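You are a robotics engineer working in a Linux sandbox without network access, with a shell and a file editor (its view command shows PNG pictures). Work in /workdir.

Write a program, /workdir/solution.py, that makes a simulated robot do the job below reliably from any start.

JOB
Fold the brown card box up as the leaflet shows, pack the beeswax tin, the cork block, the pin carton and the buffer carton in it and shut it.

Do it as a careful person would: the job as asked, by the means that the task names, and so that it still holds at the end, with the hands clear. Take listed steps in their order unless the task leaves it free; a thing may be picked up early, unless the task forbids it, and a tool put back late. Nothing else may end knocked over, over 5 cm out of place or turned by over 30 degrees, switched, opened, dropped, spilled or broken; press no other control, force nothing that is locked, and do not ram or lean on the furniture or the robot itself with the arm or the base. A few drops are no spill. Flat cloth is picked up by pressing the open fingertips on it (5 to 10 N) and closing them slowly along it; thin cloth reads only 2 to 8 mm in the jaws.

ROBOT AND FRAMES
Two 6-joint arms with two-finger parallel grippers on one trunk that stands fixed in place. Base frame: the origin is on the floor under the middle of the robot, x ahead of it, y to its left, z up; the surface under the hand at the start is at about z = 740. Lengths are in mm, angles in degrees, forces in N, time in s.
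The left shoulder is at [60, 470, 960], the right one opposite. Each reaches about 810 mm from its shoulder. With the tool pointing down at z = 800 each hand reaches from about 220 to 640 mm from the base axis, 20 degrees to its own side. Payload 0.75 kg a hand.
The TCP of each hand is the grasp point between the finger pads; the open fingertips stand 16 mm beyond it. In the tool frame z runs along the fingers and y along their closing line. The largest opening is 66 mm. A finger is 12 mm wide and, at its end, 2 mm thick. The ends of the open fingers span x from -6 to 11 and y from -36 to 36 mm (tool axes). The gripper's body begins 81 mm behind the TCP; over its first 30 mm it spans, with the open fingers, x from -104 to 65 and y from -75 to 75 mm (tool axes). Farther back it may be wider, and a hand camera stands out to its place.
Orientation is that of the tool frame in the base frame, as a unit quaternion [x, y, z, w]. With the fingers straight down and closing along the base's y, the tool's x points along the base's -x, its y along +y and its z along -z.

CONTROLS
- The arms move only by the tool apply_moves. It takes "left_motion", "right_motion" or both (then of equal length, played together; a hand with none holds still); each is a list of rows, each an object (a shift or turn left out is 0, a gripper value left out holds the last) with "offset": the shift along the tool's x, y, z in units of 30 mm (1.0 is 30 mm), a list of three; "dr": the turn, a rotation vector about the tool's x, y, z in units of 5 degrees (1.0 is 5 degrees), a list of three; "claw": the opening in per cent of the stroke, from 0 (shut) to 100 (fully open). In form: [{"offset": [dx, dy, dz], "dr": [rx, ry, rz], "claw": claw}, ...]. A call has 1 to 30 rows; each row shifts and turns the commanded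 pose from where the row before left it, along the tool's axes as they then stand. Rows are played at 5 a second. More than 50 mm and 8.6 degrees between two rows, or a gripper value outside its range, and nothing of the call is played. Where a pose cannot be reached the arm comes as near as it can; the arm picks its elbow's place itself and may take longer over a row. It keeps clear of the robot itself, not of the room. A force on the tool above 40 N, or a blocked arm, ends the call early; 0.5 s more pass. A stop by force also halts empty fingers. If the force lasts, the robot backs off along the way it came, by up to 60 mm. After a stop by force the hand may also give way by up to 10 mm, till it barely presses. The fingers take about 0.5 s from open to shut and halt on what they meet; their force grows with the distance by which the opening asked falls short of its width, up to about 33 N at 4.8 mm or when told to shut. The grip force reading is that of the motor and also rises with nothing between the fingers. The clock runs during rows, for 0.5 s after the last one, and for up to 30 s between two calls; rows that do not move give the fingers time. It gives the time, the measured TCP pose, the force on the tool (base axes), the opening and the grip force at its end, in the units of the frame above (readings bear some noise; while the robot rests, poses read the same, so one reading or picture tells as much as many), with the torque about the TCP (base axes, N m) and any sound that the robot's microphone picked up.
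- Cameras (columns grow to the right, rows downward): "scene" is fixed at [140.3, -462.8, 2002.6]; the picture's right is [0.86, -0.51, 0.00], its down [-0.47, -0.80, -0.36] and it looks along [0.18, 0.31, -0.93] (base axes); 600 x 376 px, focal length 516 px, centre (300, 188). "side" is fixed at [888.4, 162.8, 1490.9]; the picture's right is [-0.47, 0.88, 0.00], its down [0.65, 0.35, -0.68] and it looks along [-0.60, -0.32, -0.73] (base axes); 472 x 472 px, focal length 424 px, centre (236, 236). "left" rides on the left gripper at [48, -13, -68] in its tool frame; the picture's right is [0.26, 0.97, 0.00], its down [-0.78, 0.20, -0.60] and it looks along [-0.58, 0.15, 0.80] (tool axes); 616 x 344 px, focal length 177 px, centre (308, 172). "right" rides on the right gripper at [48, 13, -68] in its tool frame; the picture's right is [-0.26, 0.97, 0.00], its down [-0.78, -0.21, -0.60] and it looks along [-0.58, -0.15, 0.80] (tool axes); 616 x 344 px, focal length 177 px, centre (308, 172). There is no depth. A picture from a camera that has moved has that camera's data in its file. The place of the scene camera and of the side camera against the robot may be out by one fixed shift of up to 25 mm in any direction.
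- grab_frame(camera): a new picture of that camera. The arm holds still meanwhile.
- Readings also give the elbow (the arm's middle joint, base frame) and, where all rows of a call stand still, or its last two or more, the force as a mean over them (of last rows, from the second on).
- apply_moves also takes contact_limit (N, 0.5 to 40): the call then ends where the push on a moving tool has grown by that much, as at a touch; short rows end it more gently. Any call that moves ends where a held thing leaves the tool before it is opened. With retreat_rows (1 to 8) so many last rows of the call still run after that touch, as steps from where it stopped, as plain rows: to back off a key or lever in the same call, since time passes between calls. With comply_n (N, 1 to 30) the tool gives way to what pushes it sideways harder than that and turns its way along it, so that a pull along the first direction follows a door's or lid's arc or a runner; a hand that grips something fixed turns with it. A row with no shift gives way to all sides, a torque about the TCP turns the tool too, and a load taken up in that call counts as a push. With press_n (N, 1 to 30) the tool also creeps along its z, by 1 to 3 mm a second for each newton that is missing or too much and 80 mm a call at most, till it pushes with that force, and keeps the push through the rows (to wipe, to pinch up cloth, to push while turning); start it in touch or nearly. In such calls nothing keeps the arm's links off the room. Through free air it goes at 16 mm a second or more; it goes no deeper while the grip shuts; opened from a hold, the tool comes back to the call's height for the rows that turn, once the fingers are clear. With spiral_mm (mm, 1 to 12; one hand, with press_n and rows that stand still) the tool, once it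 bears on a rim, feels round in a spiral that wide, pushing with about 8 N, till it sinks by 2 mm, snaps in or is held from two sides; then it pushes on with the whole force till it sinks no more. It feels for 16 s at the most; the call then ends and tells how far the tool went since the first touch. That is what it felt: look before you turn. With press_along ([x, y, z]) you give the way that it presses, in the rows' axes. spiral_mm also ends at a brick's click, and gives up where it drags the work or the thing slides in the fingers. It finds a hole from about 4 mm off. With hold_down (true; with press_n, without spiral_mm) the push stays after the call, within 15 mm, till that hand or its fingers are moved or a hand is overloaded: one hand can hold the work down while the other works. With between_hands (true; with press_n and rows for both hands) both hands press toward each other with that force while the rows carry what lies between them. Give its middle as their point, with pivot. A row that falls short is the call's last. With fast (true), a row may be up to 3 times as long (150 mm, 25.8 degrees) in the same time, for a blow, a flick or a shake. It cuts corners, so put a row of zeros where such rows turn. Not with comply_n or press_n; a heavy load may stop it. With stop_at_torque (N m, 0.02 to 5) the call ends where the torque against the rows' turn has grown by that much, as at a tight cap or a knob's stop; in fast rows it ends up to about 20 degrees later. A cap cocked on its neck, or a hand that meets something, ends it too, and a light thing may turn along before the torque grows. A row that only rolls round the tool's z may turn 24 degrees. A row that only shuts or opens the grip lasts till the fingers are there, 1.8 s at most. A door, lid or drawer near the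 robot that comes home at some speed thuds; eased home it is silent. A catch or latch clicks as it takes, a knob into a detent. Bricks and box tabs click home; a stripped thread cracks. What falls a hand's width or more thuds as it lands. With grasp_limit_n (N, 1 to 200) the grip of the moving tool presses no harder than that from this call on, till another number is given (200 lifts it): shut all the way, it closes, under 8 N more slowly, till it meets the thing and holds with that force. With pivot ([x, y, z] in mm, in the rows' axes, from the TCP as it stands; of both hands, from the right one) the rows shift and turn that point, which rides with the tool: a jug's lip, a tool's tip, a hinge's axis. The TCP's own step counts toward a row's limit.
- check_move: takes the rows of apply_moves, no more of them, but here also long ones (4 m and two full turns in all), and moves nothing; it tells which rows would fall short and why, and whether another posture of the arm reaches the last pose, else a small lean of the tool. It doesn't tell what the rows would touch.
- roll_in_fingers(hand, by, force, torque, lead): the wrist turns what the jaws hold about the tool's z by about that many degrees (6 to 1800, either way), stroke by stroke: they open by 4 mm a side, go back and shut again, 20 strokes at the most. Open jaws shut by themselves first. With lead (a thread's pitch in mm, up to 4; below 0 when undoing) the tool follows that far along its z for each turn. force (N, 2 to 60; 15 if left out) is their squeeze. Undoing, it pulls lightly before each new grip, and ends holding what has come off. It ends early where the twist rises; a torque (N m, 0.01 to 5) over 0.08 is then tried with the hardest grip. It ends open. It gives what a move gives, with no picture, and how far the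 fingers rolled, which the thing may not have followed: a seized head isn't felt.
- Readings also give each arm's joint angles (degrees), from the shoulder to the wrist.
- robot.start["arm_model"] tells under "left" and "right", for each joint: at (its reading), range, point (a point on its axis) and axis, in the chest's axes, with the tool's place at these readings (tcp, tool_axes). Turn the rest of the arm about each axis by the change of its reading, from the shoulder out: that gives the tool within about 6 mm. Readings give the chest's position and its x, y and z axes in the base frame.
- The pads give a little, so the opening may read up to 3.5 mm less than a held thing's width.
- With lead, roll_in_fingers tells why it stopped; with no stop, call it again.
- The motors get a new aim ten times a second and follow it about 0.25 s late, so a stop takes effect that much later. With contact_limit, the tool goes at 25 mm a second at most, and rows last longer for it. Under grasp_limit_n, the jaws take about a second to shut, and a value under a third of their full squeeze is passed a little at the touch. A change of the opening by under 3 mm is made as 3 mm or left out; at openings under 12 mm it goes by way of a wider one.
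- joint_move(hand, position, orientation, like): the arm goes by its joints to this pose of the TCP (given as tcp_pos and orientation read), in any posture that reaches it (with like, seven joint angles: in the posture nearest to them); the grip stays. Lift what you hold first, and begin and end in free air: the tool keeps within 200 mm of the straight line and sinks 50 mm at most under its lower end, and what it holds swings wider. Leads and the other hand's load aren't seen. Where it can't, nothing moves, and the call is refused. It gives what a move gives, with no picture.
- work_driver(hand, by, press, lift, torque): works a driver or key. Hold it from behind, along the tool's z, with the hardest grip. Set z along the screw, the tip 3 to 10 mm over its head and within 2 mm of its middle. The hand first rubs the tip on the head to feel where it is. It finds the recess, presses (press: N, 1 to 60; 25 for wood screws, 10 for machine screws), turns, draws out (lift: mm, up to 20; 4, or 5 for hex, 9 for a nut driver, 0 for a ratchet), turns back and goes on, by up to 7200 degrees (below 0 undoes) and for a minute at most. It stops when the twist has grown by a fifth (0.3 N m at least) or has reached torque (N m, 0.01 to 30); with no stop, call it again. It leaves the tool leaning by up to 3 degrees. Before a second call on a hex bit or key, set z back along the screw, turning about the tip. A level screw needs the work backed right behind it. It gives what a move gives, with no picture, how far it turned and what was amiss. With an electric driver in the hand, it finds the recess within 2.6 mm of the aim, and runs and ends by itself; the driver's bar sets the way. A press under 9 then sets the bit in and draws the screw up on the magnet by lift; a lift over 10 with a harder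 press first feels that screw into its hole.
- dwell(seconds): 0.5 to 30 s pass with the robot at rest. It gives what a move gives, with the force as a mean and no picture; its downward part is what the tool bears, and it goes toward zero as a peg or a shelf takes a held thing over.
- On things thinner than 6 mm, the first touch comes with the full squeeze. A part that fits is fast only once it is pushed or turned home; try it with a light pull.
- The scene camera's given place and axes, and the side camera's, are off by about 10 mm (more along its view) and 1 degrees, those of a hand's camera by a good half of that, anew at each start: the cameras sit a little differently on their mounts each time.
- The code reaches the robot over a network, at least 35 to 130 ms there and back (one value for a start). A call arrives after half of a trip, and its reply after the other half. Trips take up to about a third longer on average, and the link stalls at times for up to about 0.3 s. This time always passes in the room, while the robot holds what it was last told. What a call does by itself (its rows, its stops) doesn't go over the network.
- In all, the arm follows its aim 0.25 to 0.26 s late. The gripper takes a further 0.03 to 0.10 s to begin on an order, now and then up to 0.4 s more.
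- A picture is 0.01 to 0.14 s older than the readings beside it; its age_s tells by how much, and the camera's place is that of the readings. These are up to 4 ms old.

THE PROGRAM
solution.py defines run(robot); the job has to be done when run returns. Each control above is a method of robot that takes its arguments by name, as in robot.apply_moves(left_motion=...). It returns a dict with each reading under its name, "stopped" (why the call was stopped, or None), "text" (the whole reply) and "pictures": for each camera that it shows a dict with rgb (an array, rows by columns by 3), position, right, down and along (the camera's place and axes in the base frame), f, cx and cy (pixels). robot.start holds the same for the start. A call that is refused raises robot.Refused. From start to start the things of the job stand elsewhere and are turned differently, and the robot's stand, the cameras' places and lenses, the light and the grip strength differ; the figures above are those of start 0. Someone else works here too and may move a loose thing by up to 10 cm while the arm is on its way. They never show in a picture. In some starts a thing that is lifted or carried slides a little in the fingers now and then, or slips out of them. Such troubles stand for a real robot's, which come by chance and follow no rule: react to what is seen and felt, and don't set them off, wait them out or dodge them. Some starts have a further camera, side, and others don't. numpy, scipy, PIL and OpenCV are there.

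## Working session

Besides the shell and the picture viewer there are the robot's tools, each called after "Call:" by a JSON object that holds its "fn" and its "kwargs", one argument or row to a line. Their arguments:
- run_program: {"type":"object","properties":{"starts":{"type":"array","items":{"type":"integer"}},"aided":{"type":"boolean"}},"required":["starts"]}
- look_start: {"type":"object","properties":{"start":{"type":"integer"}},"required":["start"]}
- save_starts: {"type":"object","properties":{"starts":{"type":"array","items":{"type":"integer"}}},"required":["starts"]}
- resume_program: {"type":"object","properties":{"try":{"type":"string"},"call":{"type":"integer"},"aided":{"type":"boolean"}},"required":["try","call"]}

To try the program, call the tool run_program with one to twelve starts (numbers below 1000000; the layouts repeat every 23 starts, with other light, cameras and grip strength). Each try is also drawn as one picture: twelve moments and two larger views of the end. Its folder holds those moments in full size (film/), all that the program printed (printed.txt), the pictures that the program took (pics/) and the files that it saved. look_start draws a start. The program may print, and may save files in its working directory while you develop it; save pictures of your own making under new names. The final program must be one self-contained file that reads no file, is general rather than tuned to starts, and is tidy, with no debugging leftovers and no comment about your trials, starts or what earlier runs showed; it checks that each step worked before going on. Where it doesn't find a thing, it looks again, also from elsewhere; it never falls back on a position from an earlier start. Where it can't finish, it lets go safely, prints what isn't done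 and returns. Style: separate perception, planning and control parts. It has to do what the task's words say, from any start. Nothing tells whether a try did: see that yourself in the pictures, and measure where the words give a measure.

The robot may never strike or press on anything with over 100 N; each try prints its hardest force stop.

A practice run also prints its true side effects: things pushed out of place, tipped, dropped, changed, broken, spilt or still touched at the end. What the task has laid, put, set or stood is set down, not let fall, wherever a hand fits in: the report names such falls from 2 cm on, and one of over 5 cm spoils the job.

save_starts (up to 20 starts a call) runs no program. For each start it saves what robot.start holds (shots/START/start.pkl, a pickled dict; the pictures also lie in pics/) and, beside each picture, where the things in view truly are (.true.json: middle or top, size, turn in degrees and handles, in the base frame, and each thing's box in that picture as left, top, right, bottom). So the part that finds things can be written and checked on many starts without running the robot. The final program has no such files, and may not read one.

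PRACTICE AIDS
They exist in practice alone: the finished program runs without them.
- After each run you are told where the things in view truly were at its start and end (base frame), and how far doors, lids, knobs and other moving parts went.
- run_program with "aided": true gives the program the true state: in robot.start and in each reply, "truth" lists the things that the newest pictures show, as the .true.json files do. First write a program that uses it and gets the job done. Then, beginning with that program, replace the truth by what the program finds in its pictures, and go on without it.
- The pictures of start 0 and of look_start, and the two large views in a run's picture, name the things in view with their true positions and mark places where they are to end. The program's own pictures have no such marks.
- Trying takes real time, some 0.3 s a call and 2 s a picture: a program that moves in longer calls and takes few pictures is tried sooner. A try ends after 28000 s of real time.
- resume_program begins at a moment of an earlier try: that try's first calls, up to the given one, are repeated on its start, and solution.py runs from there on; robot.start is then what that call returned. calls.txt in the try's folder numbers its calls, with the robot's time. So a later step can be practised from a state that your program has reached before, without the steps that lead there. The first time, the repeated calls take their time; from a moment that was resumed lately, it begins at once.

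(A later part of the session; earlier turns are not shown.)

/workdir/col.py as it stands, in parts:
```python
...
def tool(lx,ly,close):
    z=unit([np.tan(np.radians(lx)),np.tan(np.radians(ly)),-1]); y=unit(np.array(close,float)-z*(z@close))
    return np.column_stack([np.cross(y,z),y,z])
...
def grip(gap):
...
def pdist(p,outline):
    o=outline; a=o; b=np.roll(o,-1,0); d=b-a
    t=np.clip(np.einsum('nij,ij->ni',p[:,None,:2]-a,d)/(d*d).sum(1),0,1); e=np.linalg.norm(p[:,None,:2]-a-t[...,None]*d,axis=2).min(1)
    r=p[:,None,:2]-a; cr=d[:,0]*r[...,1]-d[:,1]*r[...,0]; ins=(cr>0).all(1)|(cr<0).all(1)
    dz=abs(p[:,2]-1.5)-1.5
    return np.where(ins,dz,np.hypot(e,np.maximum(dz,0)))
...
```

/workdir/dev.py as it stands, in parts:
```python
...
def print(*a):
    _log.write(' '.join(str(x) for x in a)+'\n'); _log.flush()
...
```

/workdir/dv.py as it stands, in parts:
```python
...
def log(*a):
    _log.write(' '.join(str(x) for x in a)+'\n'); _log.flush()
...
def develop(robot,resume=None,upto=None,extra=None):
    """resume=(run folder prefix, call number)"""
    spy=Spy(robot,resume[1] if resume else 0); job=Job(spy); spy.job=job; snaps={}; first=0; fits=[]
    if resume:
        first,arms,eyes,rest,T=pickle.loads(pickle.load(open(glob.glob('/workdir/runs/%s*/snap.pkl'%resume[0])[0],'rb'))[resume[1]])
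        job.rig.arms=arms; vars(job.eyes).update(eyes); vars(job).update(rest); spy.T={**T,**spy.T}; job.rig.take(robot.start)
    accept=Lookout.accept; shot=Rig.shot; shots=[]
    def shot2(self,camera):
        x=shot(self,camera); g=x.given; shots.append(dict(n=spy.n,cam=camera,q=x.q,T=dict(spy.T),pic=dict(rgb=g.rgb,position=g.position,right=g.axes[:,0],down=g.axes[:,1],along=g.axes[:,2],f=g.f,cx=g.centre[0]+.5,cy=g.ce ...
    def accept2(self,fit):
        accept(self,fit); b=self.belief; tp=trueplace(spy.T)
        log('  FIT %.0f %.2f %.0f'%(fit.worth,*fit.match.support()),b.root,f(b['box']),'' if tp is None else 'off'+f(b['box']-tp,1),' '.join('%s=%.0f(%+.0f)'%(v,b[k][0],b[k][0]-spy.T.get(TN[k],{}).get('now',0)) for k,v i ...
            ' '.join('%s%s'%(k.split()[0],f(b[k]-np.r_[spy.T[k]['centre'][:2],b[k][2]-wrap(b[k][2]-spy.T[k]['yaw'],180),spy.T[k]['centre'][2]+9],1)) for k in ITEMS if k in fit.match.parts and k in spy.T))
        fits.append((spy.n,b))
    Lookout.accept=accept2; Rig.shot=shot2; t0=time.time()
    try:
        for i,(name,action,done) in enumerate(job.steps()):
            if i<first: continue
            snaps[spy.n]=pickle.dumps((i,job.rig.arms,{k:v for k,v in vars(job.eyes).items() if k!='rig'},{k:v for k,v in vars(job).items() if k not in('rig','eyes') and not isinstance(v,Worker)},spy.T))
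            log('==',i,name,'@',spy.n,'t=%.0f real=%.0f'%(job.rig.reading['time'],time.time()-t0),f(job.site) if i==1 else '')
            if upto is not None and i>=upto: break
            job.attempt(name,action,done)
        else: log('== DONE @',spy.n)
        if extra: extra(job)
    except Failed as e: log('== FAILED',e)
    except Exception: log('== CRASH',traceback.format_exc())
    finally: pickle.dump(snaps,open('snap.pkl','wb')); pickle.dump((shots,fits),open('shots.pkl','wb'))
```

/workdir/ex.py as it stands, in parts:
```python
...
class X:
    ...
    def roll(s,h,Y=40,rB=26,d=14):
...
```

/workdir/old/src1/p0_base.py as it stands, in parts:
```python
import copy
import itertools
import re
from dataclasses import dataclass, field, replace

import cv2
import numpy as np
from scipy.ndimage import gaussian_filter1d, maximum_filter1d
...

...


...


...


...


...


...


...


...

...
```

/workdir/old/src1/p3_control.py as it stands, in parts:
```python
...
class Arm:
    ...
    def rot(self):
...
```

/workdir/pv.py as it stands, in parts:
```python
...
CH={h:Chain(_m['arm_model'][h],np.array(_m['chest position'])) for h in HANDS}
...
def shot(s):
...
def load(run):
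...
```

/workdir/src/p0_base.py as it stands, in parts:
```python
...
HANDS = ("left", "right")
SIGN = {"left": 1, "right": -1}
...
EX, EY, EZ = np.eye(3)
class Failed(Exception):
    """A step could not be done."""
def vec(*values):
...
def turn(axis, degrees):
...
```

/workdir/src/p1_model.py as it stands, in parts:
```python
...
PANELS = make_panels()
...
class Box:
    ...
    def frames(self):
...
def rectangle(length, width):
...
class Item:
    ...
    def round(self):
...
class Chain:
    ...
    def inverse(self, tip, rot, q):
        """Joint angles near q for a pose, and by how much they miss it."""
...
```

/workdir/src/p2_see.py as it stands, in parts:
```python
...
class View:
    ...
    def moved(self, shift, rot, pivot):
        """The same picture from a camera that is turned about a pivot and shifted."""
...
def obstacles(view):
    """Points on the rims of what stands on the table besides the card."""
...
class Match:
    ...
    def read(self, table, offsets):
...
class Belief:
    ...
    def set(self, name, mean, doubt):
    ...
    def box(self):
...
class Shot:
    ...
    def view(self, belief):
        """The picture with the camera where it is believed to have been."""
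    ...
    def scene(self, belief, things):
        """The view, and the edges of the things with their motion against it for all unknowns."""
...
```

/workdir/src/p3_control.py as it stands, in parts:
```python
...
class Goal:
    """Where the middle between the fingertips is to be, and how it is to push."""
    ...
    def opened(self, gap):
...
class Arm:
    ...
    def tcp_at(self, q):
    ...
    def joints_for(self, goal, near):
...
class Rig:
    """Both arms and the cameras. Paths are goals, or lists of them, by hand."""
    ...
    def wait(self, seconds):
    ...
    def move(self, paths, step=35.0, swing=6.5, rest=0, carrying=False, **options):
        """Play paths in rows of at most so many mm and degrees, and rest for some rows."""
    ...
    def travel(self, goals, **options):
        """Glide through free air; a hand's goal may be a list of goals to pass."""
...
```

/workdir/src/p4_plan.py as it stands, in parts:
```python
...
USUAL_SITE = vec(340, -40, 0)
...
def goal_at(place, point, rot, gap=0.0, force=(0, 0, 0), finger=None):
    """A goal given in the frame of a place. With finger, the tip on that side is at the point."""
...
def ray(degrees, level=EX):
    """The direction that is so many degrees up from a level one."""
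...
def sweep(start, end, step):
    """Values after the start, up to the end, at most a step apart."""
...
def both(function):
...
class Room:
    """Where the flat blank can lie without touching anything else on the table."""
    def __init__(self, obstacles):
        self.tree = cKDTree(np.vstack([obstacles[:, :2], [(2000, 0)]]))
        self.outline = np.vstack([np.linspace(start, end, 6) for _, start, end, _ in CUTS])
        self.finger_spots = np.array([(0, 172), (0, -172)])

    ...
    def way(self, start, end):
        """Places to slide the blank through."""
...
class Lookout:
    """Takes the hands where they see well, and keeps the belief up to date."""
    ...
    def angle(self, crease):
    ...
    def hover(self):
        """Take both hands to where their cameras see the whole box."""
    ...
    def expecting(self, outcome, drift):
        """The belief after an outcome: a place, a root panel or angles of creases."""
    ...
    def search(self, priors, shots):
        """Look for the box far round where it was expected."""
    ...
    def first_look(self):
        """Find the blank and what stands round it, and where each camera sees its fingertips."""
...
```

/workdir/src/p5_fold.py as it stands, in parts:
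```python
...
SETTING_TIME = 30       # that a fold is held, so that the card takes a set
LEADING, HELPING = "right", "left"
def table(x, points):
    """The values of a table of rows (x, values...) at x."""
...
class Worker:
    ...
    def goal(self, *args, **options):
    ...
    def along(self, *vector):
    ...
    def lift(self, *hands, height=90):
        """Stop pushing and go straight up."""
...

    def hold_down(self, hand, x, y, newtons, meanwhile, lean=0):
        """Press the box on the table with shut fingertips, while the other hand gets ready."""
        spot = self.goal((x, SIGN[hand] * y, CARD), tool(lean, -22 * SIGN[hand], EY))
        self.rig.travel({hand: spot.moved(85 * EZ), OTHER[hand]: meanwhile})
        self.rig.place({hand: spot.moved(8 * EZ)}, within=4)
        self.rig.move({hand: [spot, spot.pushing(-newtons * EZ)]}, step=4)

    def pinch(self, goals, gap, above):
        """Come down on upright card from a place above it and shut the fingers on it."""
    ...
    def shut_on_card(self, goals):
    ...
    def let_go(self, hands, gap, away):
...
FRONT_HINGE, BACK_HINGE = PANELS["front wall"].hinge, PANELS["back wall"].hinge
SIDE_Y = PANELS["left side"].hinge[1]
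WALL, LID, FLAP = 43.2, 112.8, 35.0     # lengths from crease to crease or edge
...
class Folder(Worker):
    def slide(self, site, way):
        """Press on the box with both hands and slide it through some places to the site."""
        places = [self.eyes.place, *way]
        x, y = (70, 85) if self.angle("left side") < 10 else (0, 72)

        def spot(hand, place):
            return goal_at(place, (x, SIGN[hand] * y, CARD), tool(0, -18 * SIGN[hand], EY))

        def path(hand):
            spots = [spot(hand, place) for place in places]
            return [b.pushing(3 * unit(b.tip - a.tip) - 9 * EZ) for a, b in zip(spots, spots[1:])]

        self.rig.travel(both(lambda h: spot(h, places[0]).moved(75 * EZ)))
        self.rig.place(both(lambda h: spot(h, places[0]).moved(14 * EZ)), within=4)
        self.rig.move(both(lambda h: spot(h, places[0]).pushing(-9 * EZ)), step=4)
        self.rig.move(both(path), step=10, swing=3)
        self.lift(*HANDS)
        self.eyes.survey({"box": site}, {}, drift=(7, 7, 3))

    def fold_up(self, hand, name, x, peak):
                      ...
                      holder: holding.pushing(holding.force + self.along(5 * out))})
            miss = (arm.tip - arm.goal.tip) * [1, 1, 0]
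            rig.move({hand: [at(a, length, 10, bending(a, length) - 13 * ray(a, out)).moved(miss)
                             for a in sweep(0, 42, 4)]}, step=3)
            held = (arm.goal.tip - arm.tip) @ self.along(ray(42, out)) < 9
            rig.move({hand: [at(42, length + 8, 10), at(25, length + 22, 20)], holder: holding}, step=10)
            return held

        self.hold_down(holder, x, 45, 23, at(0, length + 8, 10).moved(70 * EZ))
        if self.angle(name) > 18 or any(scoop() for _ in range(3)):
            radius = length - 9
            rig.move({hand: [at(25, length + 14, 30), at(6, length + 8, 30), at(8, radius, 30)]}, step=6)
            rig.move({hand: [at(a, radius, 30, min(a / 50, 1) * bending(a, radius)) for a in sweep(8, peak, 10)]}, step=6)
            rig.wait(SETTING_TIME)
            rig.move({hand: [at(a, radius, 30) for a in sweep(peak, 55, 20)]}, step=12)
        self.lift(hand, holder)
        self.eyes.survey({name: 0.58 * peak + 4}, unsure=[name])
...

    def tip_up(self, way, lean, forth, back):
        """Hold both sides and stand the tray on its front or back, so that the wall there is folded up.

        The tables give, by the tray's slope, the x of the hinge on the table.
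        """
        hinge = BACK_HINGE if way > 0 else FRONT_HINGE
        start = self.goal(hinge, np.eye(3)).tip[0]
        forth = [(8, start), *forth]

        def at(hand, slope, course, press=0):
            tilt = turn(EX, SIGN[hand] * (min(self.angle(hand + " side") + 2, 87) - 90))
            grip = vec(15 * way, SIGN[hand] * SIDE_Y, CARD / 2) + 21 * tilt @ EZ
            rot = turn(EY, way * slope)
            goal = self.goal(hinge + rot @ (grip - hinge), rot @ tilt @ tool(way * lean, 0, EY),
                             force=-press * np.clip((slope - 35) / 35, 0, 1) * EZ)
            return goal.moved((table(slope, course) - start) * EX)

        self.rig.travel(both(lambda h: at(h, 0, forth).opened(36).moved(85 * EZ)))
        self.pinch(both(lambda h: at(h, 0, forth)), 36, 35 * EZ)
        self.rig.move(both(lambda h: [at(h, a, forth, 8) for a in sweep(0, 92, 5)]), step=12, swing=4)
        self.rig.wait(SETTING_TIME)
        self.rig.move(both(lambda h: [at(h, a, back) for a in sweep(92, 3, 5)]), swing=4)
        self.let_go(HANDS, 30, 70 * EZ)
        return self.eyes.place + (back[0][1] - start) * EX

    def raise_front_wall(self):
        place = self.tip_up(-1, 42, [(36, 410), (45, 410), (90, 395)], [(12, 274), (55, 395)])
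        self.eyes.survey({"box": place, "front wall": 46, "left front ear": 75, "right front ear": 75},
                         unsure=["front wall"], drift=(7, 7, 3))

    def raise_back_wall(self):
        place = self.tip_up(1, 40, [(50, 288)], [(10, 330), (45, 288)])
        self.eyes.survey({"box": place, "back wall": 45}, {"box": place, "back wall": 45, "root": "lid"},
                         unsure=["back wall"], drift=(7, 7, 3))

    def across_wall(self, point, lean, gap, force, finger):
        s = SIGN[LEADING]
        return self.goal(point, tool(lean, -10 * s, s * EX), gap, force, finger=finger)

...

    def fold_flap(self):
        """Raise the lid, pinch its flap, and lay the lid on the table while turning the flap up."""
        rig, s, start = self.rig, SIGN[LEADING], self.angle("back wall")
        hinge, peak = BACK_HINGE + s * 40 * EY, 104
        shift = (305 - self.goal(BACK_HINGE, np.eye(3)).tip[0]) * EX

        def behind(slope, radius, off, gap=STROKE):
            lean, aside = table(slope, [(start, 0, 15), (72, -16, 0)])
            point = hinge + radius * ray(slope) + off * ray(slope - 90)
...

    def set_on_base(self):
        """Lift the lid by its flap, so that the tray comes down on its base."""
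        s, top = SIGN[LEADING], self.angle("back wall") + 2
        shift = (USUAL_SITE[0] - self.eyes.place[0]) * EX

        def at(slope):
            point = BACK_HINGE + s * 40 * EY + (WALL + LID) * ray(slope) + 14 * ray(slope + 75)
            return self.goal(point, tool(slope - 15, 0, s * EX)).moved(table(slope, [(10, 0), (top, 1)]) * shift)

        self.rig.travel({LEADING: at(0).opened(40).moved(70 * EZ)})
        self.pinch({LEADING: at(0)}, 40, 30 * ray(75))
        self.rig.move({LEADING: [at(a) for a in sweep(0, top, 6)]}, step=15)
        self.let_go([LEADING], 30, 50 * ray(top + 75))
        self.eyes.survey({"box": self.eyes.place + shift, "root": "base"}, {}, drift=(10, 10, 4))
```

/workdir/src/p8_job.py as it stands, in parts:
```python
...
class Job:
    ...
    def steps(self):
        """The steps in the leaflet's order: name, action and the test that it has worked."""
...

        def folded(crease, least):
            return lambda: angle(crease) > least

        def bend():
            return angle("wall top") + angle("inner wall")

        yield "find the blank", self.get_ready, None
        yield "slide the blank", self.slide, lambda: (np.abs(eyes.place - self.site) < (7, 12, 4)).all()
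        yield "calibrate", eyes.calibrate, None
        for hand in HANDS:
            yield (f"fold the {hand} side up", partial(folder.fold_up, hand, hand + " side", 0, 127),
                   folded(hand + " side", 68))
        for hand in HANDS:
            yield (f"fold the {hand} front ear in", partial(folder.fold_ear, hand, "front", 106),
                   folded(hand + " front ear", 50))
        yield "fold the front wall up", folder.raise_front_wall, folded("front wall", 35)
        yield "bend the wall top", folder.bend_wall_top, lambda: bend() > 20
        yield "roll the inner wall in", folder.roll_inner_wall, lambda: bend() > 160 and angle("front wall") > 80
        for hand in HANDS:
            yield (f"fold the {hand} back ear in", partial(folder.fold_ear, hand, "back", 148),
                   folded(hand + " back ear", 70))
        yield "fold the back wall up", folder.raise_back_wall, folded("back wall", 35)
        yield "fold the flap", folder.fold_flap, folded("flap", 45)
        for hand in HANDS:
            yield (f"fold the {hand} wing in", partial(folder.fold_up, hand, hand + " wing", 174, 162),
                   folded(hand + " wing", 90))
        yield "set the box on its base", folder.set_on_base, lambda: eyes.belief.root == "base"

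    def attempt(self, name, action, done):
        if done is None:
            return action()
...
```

```bash
cd /workdir; cat > dry.py <<'E'
"""dry run: reach, joint jumps, clearances"""
import sys,pickle,inspect,traceback,collections
sys.path.insert(0,'/workdir/src')
from p8_job import *
import p3_control
from col import grip,pdist
S=pickle.load(open('/workdir/shots/0/start.pkl','rb'))
class Fake:
    start=S; Refused=KeyError
    def __getattr__(s,n): return lambda **k:{'stopped':None,'text':''}
G={}
def cloud(g):
    k=int(g.gap//8)
    if k not in G: G[k]=np.vstack([p[::5] for p in grip(min(k*8+4,66)).values()])
    return G[k]@g.rot.T+g.tip
def dry(site,first=1,items=None,verbose=False):
    job=Job(Fake()); rig=job.rig; eyes=job.eyes; res=collections.OrderedDict(); cur={}
    def take(r):
        rig.reading=r
        for a in rig.arms.values(): a.q=a.aim.copy(); a.tip,a.rot=a.goal.tip,a.goal.rot; a.gap=max(a.goal.gap,getattr(job,'fakegap',2))
    rig.take=take
    def note(k,v,f=min):
        fr=[x for x in inspect.stack(0) if re.search('p[4-8]_',x.filename)]
        d=res.setdefault(cur['n'],{})
        if k not in d or f(v,d[k][0])==v: d[k]=(v,fr[0].lineno if len(fr)<3 else '%d<%d'%(fr[0].lineno,fr[1].lineno))
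    add=p3_control.add_rows
    def add2(rows,arms,goals):
        q0={h:arms[h].aim.copy() for h in goals}; n=add(rows,arms,goals)
        C={h:cloud(arms[h].goal if h in arms else rig[h].goal) for h in HANDS}
        d=cKDTree(C['left']).query(C['right'],distance_upper_bound=30)[0].min()
        if d<25: note('hands',round(d))
        free=any(x.function=='travel' for x in inspect.stack(0))
        for h in goals:
            a=arms[h]; j=np.degrees(abs(a.aim-q0[h]).max())
            if j>14: note('jump',round(j),max)
            lim=np.degrees(np.minimum(a.aim-a.chain.limits[:,0],a.chain.limits[:,1]-a.aim))
            if lim.min()<6: note('lim%s%d'%(h[0],lim.argmin()),round(lim.min()))
            if np.degrees(a.aim[2])>0 and 0: pass
            note('el'+h[0],round(np.degrees(a.aim[2])),max)
            p=C[h]; dx=p[:,0]-180; dz=np.maximum(786-p[:,2],p[:,2]-850); d=np.where((dx<0)&(dz<0),np.maximum(dx,dz),np.hypot(np.maximum(dx,0),np.maximum(dz,0))).min()
            if d<20: note('plat',round(d))
            if free and p[:,2].min()<960:
                for k,(R,t) in eyes.belief.box.frames().items():
                    d=pdist((p-t)@R,PANELS[k].outline).min()
                    if d<10: note('box:'+k,round(d))
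        return n
    p3_control.add_rows=add2
    def survey(*outcomes,unsure=(),drift=(4,4,2)):
        eyes.belief=eyes.expecting(outcomes[0] if outcomes else {},drift); eyes.hover()
    eyes.survey=survey; eyes.belief.set('box',site,1); job.site=vec(*site); eyes.park(); 
    if hasattr(sys.modules[__name__],'setup'): setup(job,items)
    try:
        for i,(name,action,done) in enumerate(job.steps()):
            cur['n']='%d %s'%(i,name)
            if i==0: eyes.hover()
            if i<3: continue
            try: action()
            except Failed as e: res.setdefault(cur['n'],{})['FAIL']=(str(e),[x.lineno for x in traceback.extract_tb(e.__traceback__) if re.search('p[5-8]_',x.filename)]); eyes.hover()
    finally: p3_control.add_rows=add
    for n,d in res.items():
        d={k:v for k,v in d.items() if not k.startswith('el') or v[0]>int(sys.argv[1])}
        if d: print('  ',n,' '.join('%s=%s@%s'%(k,*v) for k,v in d.items()))
if __name__=='__main__':
    _p=Lookout.park
    def park(self):
        for h in HANDS:
            a=self.rig[h]; a.goal=Goal(vec(260,SIGN[h]*680,1000),turn(EZ,SIGN[h]*35)@tool(0,0,EY),66); a.aim=a.joints_for(a.goal,a.chain.rest); a.command=a.tcp_at(a.aim)
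    Lookout.park=park
    for site in eval(sys.argv[2]): print(site); dry(site)
E
time python3 dry.py 125 "[(340,-40,0),(343,-130,5),(330,25,-5)]"; python3 -c "
from pv import *
print(np.degrees(CH['left'].limits).T)"
```

```text
(340, -40, 0)
   4 fold the right side up jump=14@125
   5 fold the left front ear in plat=16@146
   6 fold the right front ear in plat=16@55
   8 bend the wall top hands=18@38 plat=7@207
   9 roll the inner wall in plat=-7@242 hands=16@106
   10 fold the left back ear in hands=16@33
   11 fold the right back ear in hands=16@33
   12 fold the back wall up elr=126@55<175 liml1=5@172 plat=-14@55<175
   13 fold the flap plat=9@33 limr1=2@55
   16 set the box on its base FAIL=the right hand cannot reach [465. -80. 825.]@[290]
(343, -130, 5)
   4 fold the right side up elr=127@125
   5 fold the left front ear in plat=10@146 liml5=0@146
   6 fold the right front ear in elr=131@49<46
   7 fold the front wall up liml1=0@170 FAIL=the left hand cannot reach [318. -21. 822.]@[179, 171, 44]
   8 bend the wall top elr=132@33 plat=-20@207
   9 roll the inner wall in elr=136@237 plat=4@242 hands=17@242 jump=15@242
   10 fold the left back ear in hands=16@33
   11 fold the right back ear in hands=16@33
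   12 fold the back wall up elr=138@45<171 liml1=2@172 FAIL=the left hand cannot reach [293. -16. 790.]@[184, 172] box:left side=-1@106 box:right side=-1@106
   13 fold the flap limr1=2@268
(330, 25, -5)
   4 fold the right side up jump=18@125
   5 fold the left front ear in plat=17@55
   6 fold the right front ear in plat=2@55
   8 bend the wall top hands=15@38 plat=1@207
   9 roll the inner wall in plat=-11@242 hands=14@106
   10 fold the left back ear in hands=16@33
   11 fold the right back ear in hands=16@33
   12 fold the back wall up plat=-24@55<175
   13 fold the flap ell=129@106 plat=15@33 limr1=1@276 FAIL=the right hand cannot reach [458. -34. 755.]@[276] box:lid=-1@106 box:flap=-1@106 box:right wing=5@106
   14 fold the left wing in box:left wing=9@38 box:lid=-1@106 box:flap=-1@106
   15 fold the right wing in box:left wing=7@38 box:lid=-1@106 box:right wing=8@38 box:flap=-1@106
   16 set the box on its base FAIL=the right hand cannot reach [486. -34. 825.]@[290]
[[-175. -104.    2. -175. -105. -175.]
 [ 175.   70.  178.  175.  126.  175.]]
real	0m58.938s
user	0m58.779s
sys	0m0.116s
```

```bash
cd /workdir; cat > t9.py <<'E'
from pv import *
from p4_plan import Room
import os
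for s in sorted(map(int,os.listdir('shots'))):
    if s>22: continue
    S,T=shot(s); pts=[]; o=[]
    for n,t in T.items():
        if 'box' in n and 'card' in n or n in ITEMS: continue
        if 'centre' in t and 'size' in t:
            c=np.array(t['centre'][:2]); R=turn(EZ,t['yaw'])[:2,:2]; r=rectangle(*t['size'][:2])@R.T+c
            P=np.vstack([np.linspace(a,b,40) for a,b in zip(r,np.roll(r,-1,0))]); pts.append(P)
            o.append('%s x%.0f..%.0f y%.0f..%.0f'%(n[:9],r[:,0].min(),r[:,0].max(),r[:,1].min(),r[:,1].max()))
    print(s,Room(np.vstack(pts)).site(),' | '.join(o))
E
python3 t9.py; grep -v " pic " runs/043*/log.txt | cut -c1-180 | head -22
```

```text
0 [340 -40   0] spare goo x270..468 y-448..-298
1 [340 -65   0] spare goo x307..523 y-498..-292 | finish go x320..534 y102..312
2 [340 -40   0] spare goo x353..557 y-414..-198
3 [340 -40   0] spare goo x318..508 y-474..-258
4 [ 340 -110   -2] finish go x271..487 y71..265
5 [340 -40   0] spare goo x289..503 y-447..-263
6 [340 -85  -2] finish go x288..490 y73..289
7 [340 -40   0] spare goo x266..392 y-449..-265
8 [340   0  -2] spare goo x313..517 y-344..-182 | finish go x279..495 y175..375
9 [340 -50   0] finish go x362..524 y116..320
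10 [340 -40   0] spare goo x289..497 y-433..-263 | finish go x324..538 y167..353
11 [340  15   2] spare goo x414..622 y-347..-131
12 [340 -40   0] spare goo x251..463 y-430..-218
13 [340 -80   0] spare goo x236..438 y-465..-311 | finish go x311..513 y74..232
14 [340 -65   0] spare goo x300..508 y-446..-276 | finish go x292..418 y120..304
15 [340 -60   0] spare goo x279..495 y-497..-293 | finish go x298..490 y125..263
16 [340 -40   0] spare goo x311..441 y-460..-274
17 [340 -40   0] spare goo x418..578 y-412..-208
18 [340 -75   0] finish go x254..466 y110..322
#189   | box=277,-57,782/y7/t41 LS=89 RS=89 LFE=90 RFE=90 LBE=84 RBE=88 FW=89 WT=80 IW=99 BW=41 FLAP=134 
#190 back R(217,-41,12) e(0.5,-1.4,0.4) P(4,4,-2) w2  | box=278,-61,783/y8/t42 BW=42 FLAP=96 LW=0.8 
#191 open R(216,-39,12) e(-1.0,0.7,-0.2) P(2,1,-0) w26  | box=278,-61,782/y8/t41 FLAP=80 
#192 up R(212,-40,73) e(-0.0,0.4,1.4) P(-3,-2,2) w26  | box=278,-61,782/y8/t42 
#194  R(168,-63,70) e(-42.7,-23.1,-2.0) P(-5,-3,1) w26  |  
#195  L(169,126,80) e(85.9,-74.1,-60.2) P(2,-4,-1)   |  
#196 gap L(169,126,79) e(0.2,-0.1,-0.6) P(1,-1,-0)  R(167,-65,69) e(-1.3,-1.6,-0.6) P(1,0,3)   |  
#197 hold R(174,-46,9) e(0.3,-0.6,-1.2) P(3,2,-2)   |  
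#198 touch R(176,-44,1) e(2.3,0.5,-8.7) P(4,3,-7)   | box=279,-60,783/y8/t42 
#199 press R(176,-45,1) e(2.3,0.4,-0.5) P(-4,-3,-23)   |  
#200 over L(172.9,144.9,5.4) e(-1.0,0.9,-1.7) P(0,0,-1)   |  
#201 sink L(172.2,146.2,-0.9) e(-1.7,2.2,-1.2) P(2,-4,-6)   |  
#202 sink L(172.3,146.1,-1.0) e(-1.6,2.1,1.8) P(4,-5,-10)   |  
#203 slide L(173.3,142.0,-1.0) e(1.6,2.9,0.0) P(5,-12,-9)   |  
#204 load L(175.6,137.3,-1.4) e(3.3,-1.8,0.1) P(3,-19,2)  R(177,-49,1) e(3.1,-1.5,-0.4) P(-1,8,-23)   | box=280,-61,783/y8/t42 LW=0.6 
#205 arc15 L(176.6,136.3,2.5) e(0.6,0.2,-5.4) P(2,-21,4)   | box=281,-61,783/y8/t42 LW=7.1 
   t 6 r 34.2
#206 arc30 L(176.7,121.3,28.1) e(0.7,-10.1,7.6) P(-1,-9,-5)   | LW=58 
   t 58 r 36.0
#207 arc45 L(176.5,118.8,29.4) e(-0.1,-18.4,14.2) P(-5,-4,-8)   | LW=62 
   t 62 r 36.4
#208 off L(175.6,158.9,28.4) e(-0.2,-0.7,1.7) P(-3,3,2)  R(177,-50,1) e(3.6,-2.7,-0.3) P(-6,-1,-28)   | LW=35 Traceback (most recent call last):
  File "/workdir/t9.py", line 13, in <module>
    print(s,Room(np.vstack(pts)).site(),' | '.join(o))
                 ~~~~~~~~~^^^^^
    return _nx.concatenate(arrs, 0, dtype=dtype, casting=casting)
           ~~~~~~~~~~~~~~~^^^^^^^^^^^^^^^^^^^^^^^^^^^^^^^^^^^^^^^
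ValueError: need at least one array to concatenate
```

```bash
cd /workdir; cat > t10.py <<'E'
from pv import *
from p4_plan import tool
c=CH['left']; print(c.points,c.tip,np.degrees(c.rest))
def far(y,z,R,margin=4):
    for x in range(620,200,-10):
        q,m=c.inverse(vec(x,y,740+z),R,c.rest)
        if m<1 and np.degrees(q[1])<70-margin: return x
    return 0
print('left hand: farthest x; cols y=-80,-40,0,40,80')
for lx,ly,z in((0,0,5),(0,-22,5),(-15,0,15),(-15,-20,15),(-15,-30,15),(-30,0,22),(-42,0,22),(-42,10,22),(0,0,50),(0,-15,110),(30,0,110),(-16,0,150)):
    print((lx,ly,z),[far(y,z,tool(lx,ly,EY)) for y in(-80,-40,0,40,80)])
E
python3 t10.py; grep -v " pic " runs/042*/log.txt | cut -c1-180 | head -20
```

```text
[[  59.8  470.1  912.1]
 [  59.8  470.1  960.1]
 [ 141.9  318.5 1212.7]
 [ 236.4  143.9 1237.1]
 [ 283.6   56.6 1249.3]
 [ 282.6   58.2 1144.5]] [ 281.7   60.  1033.6] [61.6 23.1 59.9  0.1 98.1 61.2]
left hand: farthest x; cols y=-80,-40,0,40,80
(0, 0, 5) [270, 350, 410, 460, 500]
(0, -22, 5) [410, 450, 490, 530, 550]
(-15, 0, 15) [220, 300, 360, 400, 440]
(-15, -20, 15) [340, 390, 440, 470, 500]
(-15, -30, 15) [380, 430, 460, 490, 520]
(-30, 0, 22) [0, 240, 300, 350, 390]
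(-42, 0, 22) [0, 0, 250, 300, 340]
(-42, 10, 22) [0, 0, 210, 270, 310]
(0, 0, 50) [290, 370, 420, 470, 510]
(0, -15, 110) [390, 440, 480, 520, 550]
(30, 0, 110) [400, 480, 530, 580, 620]
(-16, 0, 150) [210, 290, 350, 400, 440]
#184 carry R(116,-44,157) e(3.4,-3.8,-0.5) P(-6,-4,1) w2  | box=254,-65,743/y10/t1 LS=88 RS=89 LFE=90 RFE=90 LBE=88 RBE=88 FW=89 WT=80 IW=99 BW=69 LID=3.5 LW=-1.5 
#185 lower R(162,-43,132) e(0.4,-1.2,2.6) P(-5,-3,-3) w2  | box=255,-64,742/y10/t0 LBE=85 BW=47 LID=4.8 FLAP=35 
#186 lower R(199,-41,70) e(-2.1,-3.7,-5.1) P(-1,-1,-3) w2  | box=255,-66,764/y9/t21 LBE=84 BW=39 LID=3.8 FLAP=84 
#187 lower R(188,-38,9) e(-1.8,-2.7,-6.2) P(-1,-0,-1) w2  | box=278,-57,782/y7/t41 BW=41 LID=0.9 FLAP=133 LW=-0.7 
#189   | box=277,-57,782/y7/t41 LS=89 LID=0 FLAP=134 LW=0 
```

```bash
cd /workdir; python3 - <<'E'
s=open('src/p5_fold.py').read()
a=s.index("    def tip_up(self"); b=s.index("    def across_wall")
s=s[:a]+'''    def tip_up(self, way, lean, forth, back):
        """Hold both sides and stand the tray on its front or back, so that the wall there is folded up.

        The courses forth and back give, by the tray's slope, the x of its hinge on the table.
        """
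        hinge = BACK_HINGE if way > 0 else FRONT_HINGE
        start = self.goal(hinge, np.eye(3)).tip[0]
        forth = [(8, start), *forth]

        def at(hand, slope, course, press=0):
            tilt = turn(EX, SIGN[hand] * (min(self.angle(hand + " side") + 2, 87) - 90))
            grip = vec(15 * way, SIGN[hand] * SIDE_Y, CARD / 2) + 21 * tilt @ EZ
            rot = turn(EY, way * slope)
            goal = self.goal(hinge + rot @ (grip - hinge), rot @ tilt @ tool(way * lean, 0, EY),
                             force=-press * np.clip((slope - 35) / 35, 0, 1) * EZ)
            return goal.moved((table(slope, course) - start) * EX)

        self.rig.travel(both(lambda h: at(h, 0, forth).opened(36).moved(85 * EZ)))
        self.pinch(both(lambda h: at(h, 0, forth)), 36, 35 * EZ)
        self.rig.move(both(lambda h: [at(h, a, forth, 8) for a in sweep(0, 92, 5)]), step=12, swing=4)
        self.rig.wait(SETTING_TIME)
        self.rig.move(both(lambda h: [at(h, a, back) for a in sweep(92, back[0][0], 5)]), swing=4)
        self.let_go(HANDS, 30, 70 * EZ)
        return self.eyes.place + (back[0][1] - start) * EX

    def raise_front_wall(self):
        place = self.tip_up(-1, 35, [(40, 410), (92, 412)], [(3, 279), (12, 279), (60, 412)])
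        self.eyes.survey({"box": place, "front wall": 46, "left front ear": 75, "right front ear": 75},
                         unsure=["front wall"], drift=(7, 7, 3))

    def raise_back_wall(self):
        """Leaves the box lying on its lid."""
        course = [(46, 305), (65, 265), (92, 235)]
        place = self.tip_up(1, 45, [(20, 390), *course], course)
        self.eyes.survey({"box": place, "back wall": 45, "root": "lid"}, {"box": place, "back wall": 45}, {},
                         unsure=["back wall"], drift=(7, 7, 3))

'''+s[b:]
a=s.index("    def fold_flap(self")
s=s[:a]+'''    def set_on_base(self):
        """Press the tray down on its base, so that the lid rises off the table."""
        s, start = SIGN[HELPING], self.angle("back wall")

        def at(slope, off, push=0):
            point = BACK_HINGE + s * 30 * EY + 62 * ray(180 - slope) + off * ray(90 - slope)
            return self.goal(point, tool(-12 - slope / 2, -15 * s, EY), force=-push * EZ)

        self.rig.travel({HELPING: at(start, 20).moved(90 * ray(55))})
        self.rig.move({HELPING: at(start, 12)})
        self.rig.move({HELPING: [at(a, 1.5) for a in sweep(start, 0, 5)] + [at(0, 1.5, 4)]}, step=5)
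        self.lift(HELPING)
        self.eyes.survey({"root": "base"}, {}, drift=(8, 8, 4))

    def fold_flap(self):
        """Raise the lid till its flap can be pinched, and turn the flap in."""
        rig, s, start = self.rig, SIGN[LEADING], self.angle("back wall")
        hinge, peak = BACK_HINGE + s * 50 * EY, 106

        def along_flap(slope):
            return turn(EY, 90 - slope) @ tool(0, -15 * s, s * EX)

        def behind(slope, radius, off, gap=STROKE):
            point = hinge + radius * ray(slope) + off * ray(slope - 90)
            return self.goal(point, along_flap(table(slope, [(start, 90), (72, 73)])), gap, finger=EX)

        def holding(slope, flap):
            point = hinge + (WALL + LID) * ray(slope) + 8 * ray(slope + flap)
            return self.goal(point, along_flap(slope + flap))

        edge = behind(start, WALL + LID + FLAP, 0)
        self.hold_down(HELPING, -5, 55, 15, edge.moved(vec(0, 0, 45)), lean=-15)
        rig.place({LEADING: [edge.moved(vec(14, 0, 20)), edge.moved(vec(14, 0, -26))]}, within=6)
        rig.move({LEADING: [behind(a, 164, 2) for a in sweep(start, 72, 6)]}, step=12)
        self.shut_on_card({LEADING: [behind(72, 164, 2, gap) for gap in (50, 35, 20, 4)] + [behind(72, 164, 0, 0)]})
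        rig.move({LEADING: [holding(table(a, [(0, 72), (70, start)]), a) for a in sweep(0, peak, 8)]}, swing=4)
        rig.wait(SETTING_TIME)
        rig.move({LEADING: [holding(start, a) for a in sweep(peak, 65, 10)]})
        self.let_go([LEADING], 30, 60 * self.along(ray(start + 65)))
        self.lift(HELPING)
        self.eyes.survey({"flap": 62}, unsure=["flap"])
'''
s=s.replace('''        x, y = (70, 85) if self.angle("left side") < 10 else (0, 72)

        def spot(hand, place):
            return goal_at(place, (x, SIGN[hand] * y, CARD), tool(0, -18 * SIGN[hand], EY))
''','''        x, y, lean = (70, 85, 0) if self.angle("left side") < 10 else (5, 72, -10)

        def spot(hand, place):
            return goal_at(place, (x, SIGN[hand] * y, CARD), tool(lean, -18 * SIGN[hand], EY))
''')
open('src/p5_fold.py','w').write(s)
s=open('src/p8_job.py').read()
s=s.replace('''        yield "fold the flap", folder.fold_flap, folded("flap", 45)
''','')
s=s.replace('''lambda: eyes.belief.root == "base"
''','''lambda: eyes.belief.root == "base"
        yield "fold the flap", folder.fold_flap, folded("flap", 45)
        yield "slide the box", self.slide, at_site
''')
s=s.replace('''self.slide, lambda: (np.abs(eyes.place - self.site) < (7, 12, 4)).all()''','self.slide, at_site')
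s=s.replace('''        def bend():''','''        def at_site():
            return (np.abs(eyes.place - self.site) < (7, 12, 4)).all()

        def bend():''')
open('src/p8_job.py','w').write(s)
s=open('dry.py').read()
s=s.replace("job.site=vec(*site);","job.site=vec(*site); job.room=Room(np.zeros((1,3)));")
s=s.replace("""            note('el'+h[0],round(np.degrees(a.aim[2])),max)""","""            w=np.linalg.norm(a.goal.tip-216*a.goal.rot[:,2]-vec(60,SIGN[h]*470,960)); note('el'+h[0],round(w),max)""")
s=s.replace("if d<20: note('plat',round(d))","if d<15: note('plat',round(d))").replace("if d<25: note('hands'","if d<15: note('hands'")
s=s.replace("inspect.stack(0)","stack()").replace("class Fake:","""def stack():
    f=sys._getframe(1); o=[]
    while f: o.append(FI(f.f_code.co_filename,f.f_lineno,f.f_code.co_name)); f=f.f_back
    return o
FI=collections.namedtuple('FI','filename lineno function')
class Fake:""")
open('dry.py','w').write(s)
E
time python3 dry.py 580 "[(340,-112,-3),(340,18,3)]"; sed -n '146p;207,209p;242,244p' src/p5_fold.py
```

```text
(340, -112, -3)
        self.rig.move({hand: [at(a, upright) for a in sweep(start, peak, 12)]})
        ready = under_edge(start).moved(-8 * EX)
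        self.hold_down(HELPING, 22, 52, 20, ready.moved(vec(15, 0, 70)), lean=-10)
        self.rig.place({LEADING: [ready.moved(vec(6, 0, 35)), ready]})
        for lean in (-10, 12, -14, 16):
            if rig.clicks < clicks + 2:
                rig.move({LEADING: tucking(-58, 21, lean)}, swing=3, rest=2)/workdir/src/p0_base.py:29: RuntimeWarning: invalid value encountered in divide
  return v / np.linalg.norm(v)
numpy/linalg/_linalg.py:2431: RuntimeWarning: invalid value encountered in det
  r = _umath_linalg.det(a, signature=signature)
Traceback (most recent call last):
  File "/workdir/dry.py", line 74, in <module>
    for site in eval(sys.argv[2]): print(site); dry(site)
                                                ~~~^^^^^^
  File "/workdir/dry.py", line 62, in dry
    try: action()
         ~~~~~~^^
  File "/workdir/src/p8_job.py", line 21, in slide
    self.folder.slide(self.site, self.room.way(self.eyes.place, self.site))
    ~~~~~~~~~~~~~~~~~^^^^^^^^^^^^^^^^^^^^^^^^^^^^^^^^^^^^^^^^^^^^^^^^^^^^^^
  File "/workdir/src/p5_fold.py", line 91, in slide
    self.rig.move(both(path), step=10, swing=3)
    ~~~~~~~~~~~~~^^^^^^^^^^^^^^^^^^^^^^^^^^^^^^
  File "/workdir/src/p3_control.py", line 190, in move
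    left, why = self.play(stages, step, swing, rest, options)
                ~~~~~~~~~^^^^^^^^^^^^^^^^^^^^^^^^^^^^^^^^^^^^
  File "/workdir/src/p3_control.py", line 206, in play
    added = add_rows(rows, arms, {h: starts[h].toward(ends[h], k / count) for h in ends})
  File "/workdir/dry.py", line 33, in add2
    q0={h:arms[h].aim.copy() for h in goals}; n=add(rows,arms,goals)
                                                ~~~^^^^^^^^^^^^^^^^^
  File "/workdir/src/p3_control.py", line 241, in add_rows
    longest = max(np.linalg.norm(v) for hand in goals for v in arms[hand].way_to(ends[hand]))
  File "/workdir/src/p3_control.py", line 241, in <genexpr>
    longest = max(np.linalg.norm(v) for hand in goals for v in arms[hand].way_to(ends[hand]))
                                                               ~~~~~~~~~~~~~~~~~^^^^^^^^^^^^
  File "/workdir/src/p3_control.py", line 122, in way_to
    np.degrees(rotvec_of(rot.T @ command[1])) / 5)
               ~~~~~~~~~^^^^^^^^^^^^^^^^^^^^
  File "/workdir/src/p0_base.py", line 38, in rotvec_of
    return Rotation.from_matrix(matrix).as_rotvec()
           ~~~~~~~~~~~~~~~~~~~~^^^^^^^^
  File "scipy/spatial/transform/_rotation.pyx", line 1159, in scipy.spatial.transform._rotation.Rotation.from_matrix
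numpy.linalg.LinAlgError: SVD did not converge

real	0m17.240s
user	0m17.223s
sys	0m0.168s
```

```bash
cd /workdir; sed -i 's|    return v / np.linalg.norm(v)|    return v / max(np.linalg.norm(v), 1e-9)|' src/p0_base.py; time python3 dry.py 580 "[(340,-112,-3),(340,18,3)]"
```

```text
(340, -112, -3)
   4 fold the right side up jump=14@125
   6 fold the right front ear in plat=10@146
   7 fold the front wall up ell=600@170 liml1=0@45<171 FAIL=the left hand cannot reach [331.  -1. 762.]@[179, 171, 45]
   8 bend the wall top plat=-29@209
   9 roll the inner wall in plat=-7@244 hands=15@106
   10 fold the left back ear in ell=589@146
   12 fold the back wall up ell=593@172 liml1=2@172 FAIL=the left hand cannot reach [264.  -9. 788.]@[186, 172] box:left side=-1@106 box:right side=-1@106
   13 fold the left wing in FAIL=the left hand cannot reach [520.  -9. 816.]@[122, 38]
   14 fold the right wing in FAIL=the left hand cannot reach [516. -76. 828.]@[122, 38]
   15 set the box on its base FAIL=the left hand cannot reach [393. -82. 835.]@[260]
   16 fold the flap elr=600@287 limr1=4@287 FAIL=the right hand cannot reach [ 550. -173.  796.]@[287] box:base=2@106 box:left side=2@106
(340, 18, 3)
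   3 fold the left side up jump=16@125
   5 fold the left front ear in plat=11@146
   8 bend the wall top plat=15@209
   9 roll the inner wall in plat=0@244
   15 set the box on its base plat=12@33
   16 fold the flap plat=10@33
   17 slide the box plat=12@90
real	0m41.193s
user	0m39.613s
sys	0m1.744s
```

```bash
cd /workdir; python3 - <<'E'
s=open('src/p5_fold.py').read()
s=s.replace('''    def tip_up(self, way, lean, forth, back):''','''    def tip_up(self, way, lean, splay, forth, back):''')
s=s.replace('''            tilt = turn(EX, SIGN[hand] * (min(self.angle(hand + " side") + 2, 87) - 90))
            grip = vec(15 * way,''','''            tilt = turn(EX, -SIGN[hand] * splay)
            grip = vec(18 * way,''')
s=s.replace('''for a in sweep(0, 92, 5)]), step=12, swing=4)''','''for a in sweep(0, 91, 5)]), step=12, swing=4)''').replace("sweep(92, back[0][0], 5)","sweep(91, back[0][0], 5)")
s=s.replace("self.tip_up(-1, 35, [(40, 410), (92, 412)], [(3, 279), (12, 279), (60, 412)])","self.tip_up(-1, 32, 13, [(40, 400), (80, 425)], [(3, 284), (12, 284), (75, 425)])")
s=s.replace("[(46, 305), (65, 265), (92, 235)]","[(46, 305), (65, 262), (78, 234), (90, 222)]").replace("self.tip_up(1, 45, [(20, 390), *course], course)","self.tip_up(1, 47, 3, [(20, 380), *course], course)")
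s=s.replace("for lean in (-10, 12, -14, 16):","for lean in (-10, 10, -15, 12):")
s=s.replace('''        x, y, lean = (70, 85, 0) if self.angle("left side") < 10 else (5, 72, -10)
''','''        x, y, lean = (70, 85, 0) if self.angle("left side") < 10 else (15, 66, -12)
        if self.eyes.belief.root == "lid":
            x, y, lean = 150, 66, 0
''')
s=s.replace("self.hold_down(HELPING, -5, 55, 15, edge.moved(vec(0, 0, 45)), lean=-15)","self.hold_down(HELPING, -5, 55, 15, edge.moved(vec(0, 0, 45)), lean=-18)")
s=s.replace("tool(-12 - slope / 2, -15 * s, EY)","tool(-18 - slope / 3, -15 * s, EY)")
open('src/p5_fold.py','w').write(s)
s=open('src/p4_plan.py').read()
s=s.replace("np.array([(0, 172), (0, -172)])","np.array([(0, 163), (0, -163), (77, 152), (77, -152)])")
open('src/p4_plan.py','w').write(s)
E
cat > src/p8_job.py <<'E'
from p5_fold import *

# ----------------------------------------------------------------------------
# The job
# ----------------------------------------------------------------------------


@dataclass
class Step:
    name: str
    action: callable
    done: callable = None       # tells from the belief whether it has worked
    x: float = None             # how far from the robot the box has to be for it


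class Job:
    def __init__(self, robot):
        self.rig = Rig(robot)
        self.eyes = Lookout(self.rig)
        self.folder = Folder(self.rig, self.eyes)
        self.room, self.site = None, USUAL_SITE

    def get_ready(self):
        self.eyes.first_look()
        self.room = Room(obstacles(self.eyes.scene.view(self.eyes.belief)))
        self.site = self.room.site()

    def bring_to(self, x):
        """Slide the box to its site, at some distance from the robot."""
        site = vec(x, *self.site[1:])
        for slack in (1.0, 1.2, 1.6, 2.0):
            if (np.abs(self.eyes.place - site) < slack * vec(8, 12, 4.5)).all():
                return
            self.folder.slide(site, self.room.way(self.eyes.place, site))
        raise Failed("the box does not slide to its site")

    def steps(self):
        """The steps in the leaflet's order."""
        eyes, folder, angle = self.eyes, self.folder, self.eyes.angle

        def folded(crease, least):
            return lambda: angle(crease) > least

        def bend():
            return angle("wall top") + angle("inner wall")

        yield Step("find the blank", self.get_ready)
        yield Step("calibrate", eyes.calibrate, x=self.site[0])
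        for hand in HANDS:
            yield Step(f"fold the {hand} side up", partial(folder.fold_up, hand, hand + " side", 0, 127),
                       folded(hand + " side", 68), self.site[0])
        for hand in HANDS:
            yield Step(f"fold the {hand} front ear in", partial(folder.fold_ear, hand, "front", 106),
                       folded(hand + " front ear", 50), 341)
        yield Step("fold the front wall up", folder.raise_front_wall, folded("front wall", 35), 338)
        yield Step("bend the wall top", folder.bend_wall_top, lambda: bend() > 20, 346)
        yield Step("roll the inner wall in", folder.roll_inner_wall,
                   lambda: bend() > 160 and angle("front wall") > 80, 346)
        for hand in HANDS:
            yield Step(f"fold the {hand} back ear in", partial(folder.fold_ear, hand, "back", 148),
                       folded(hand + " back ear", 70), 326)
        yield Step("fold the back wall up", folder.raise_back_wall, folded("back wall", 35), 328)
        for hand in HANDS:
            yield Step(f"fold the {hand} wing in", partial(folder.fold_up, hand, hand + " wing", 174, 162),
                       folded(hand + " wing", 90), 245)
        yield Step("set the box on its base", folder.set_on_base, lambda: eyes.belief.root == "base", 247)
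        yield Step("fold the flap", folder.fold_flap, folded("flap", 45), 250)

    def attempt(self, step):
        for tries in range(4):
            if step.done() if step.done else tries:
                return
            if tries == 3:
                raise Failed(f"could not {step.name}")
            if step.x:
                self.bring_to(step.x)
            step.action()
E
python3 - <<'E'
s=open('/workdir/dv.py').read()
s=s.replace("for i,(name,action,done) in enumerate(job.steps()):","for i,step in enumerate(job.steps()):").replace("log('==',i,name,","log('==',i,step.name,").replace("job.attempt(name,action,done)","job.attempt(step)")
open('/workdir/dv.py','w').write(s)
s=open('/workdir/dry.py').read()
s=s.replace("for i,(name,action,done) in enumerate(job.steps()):","for i,step in enumerate(job.steps()):").replace("%(i,name)","%(i,step.name)").replace("if i<3: continue","if i<2: continue").replace("try: action()","try:\n                if step.x: job.bring_to(step.x); eyes.belief.set('box',(step.x+float(sys.argv[3]),*site[1:]),1)\n                step.action()")
open('/workdir/dry.py','w').write(s)
E
(python3 dry.py 580 "[(340,-108,-3)]" 6 &  python3 dry.py 580 "[(340,18,3)]" -6 > /tmp/o2; wait; cat /tmp/o2)
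```

```text
(340, -108, -3)
   6 fold the front wall up ell=584@172 liml1=6@49<46 jump=16@174
   8 roll the inner wall in plat=5@241 hands=15@106
   9 fold the left back ear in ell=581@148
   11 fold the back wall up ell=584@174 plat=10@49<46 liml1=4@174
   12 fold the left wing in ell=587@118<125
   13 fold the right wing in ell=596@33 liml1=1@33
   14 set the box on its base FAIL=the left hand cannot reach [338. -80. 873.]@[262]
   15 fold the flap box:wall top=-1@106 box:inner wall=-1@106 box:front wall=-1@106 box:left front ear=-1@106 box:left side=10@38 box:base=10@38 jump=19@291
(340, 18, 3)
   2 fold the left side up jump=16@127
   4 fold the left front ear in plat=6@148
   7 bend the wall top plat=14@211
   8 roll the inner wall in plat=3@241
   11 fold the back wall up plat=2@49<46
   15 fold the flap plat=15@33
```

```bash
cd /workdir; python3 - <<'E'
s=open('src/p5_fold.py').read()
s=s.replace("def hold_down(self, hand, x, y, newtons, meanwhile, lean=0):","def hold_down(self, hand, x, y, newtons, meanwhile, lean=0, splay=22):").replace("tool(lean, -22 * SIGN[hand], EY))\n        self.rig.travel({hand: spot","tool(lean, -splay * SIGN[hand], EY))\n        self.rig.travel({hand: spot")
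s=s.replace("self.hold_down(holder, x, 45, 23, at(0, length + 8, 10).moved(70 * EZ))","self.hold_down(holder, x, 45, 23, at(0, length + 8, 10).moved(70 * EZ), splay=27)")
a=s.index("    def set_on_base"); b=s.index("    def fold_flap")
t=s[a:b].replace('s, start = SIGN[HELPING], self.angle("back wall")','hand = "left" if self.eyes.place[1] > 0 else "right"\n        s, start = SIGN[hand], self.angle("back wall")').replace("HELPING","hand")
s=s[:a]+t+s[b:]
open('src/p5_fold.py','w').write(s)
s=open('src/p8_job.py').read()
s=s.replace("70), 326)","70), 329)").replace("35), 328)","35), 332)")
open('src/p8_job.py','w').write(s)
E
python3 dry.py 585 "[(340,-108,-3)]" 6
```

```text
(340, -108, -3)
   6 fold the front wall up liml1=6@49<46 jump=16@174
   8 roll the inner wall in plat=5@241 hands=15@106
   11 fold the back wall up plat=13@49<46 liml1=4@174
   12 fold the left wing in ell=587@118<125
   13 fold the right wing in liml1=5@33
   15 fold the flap jump=19@292
```

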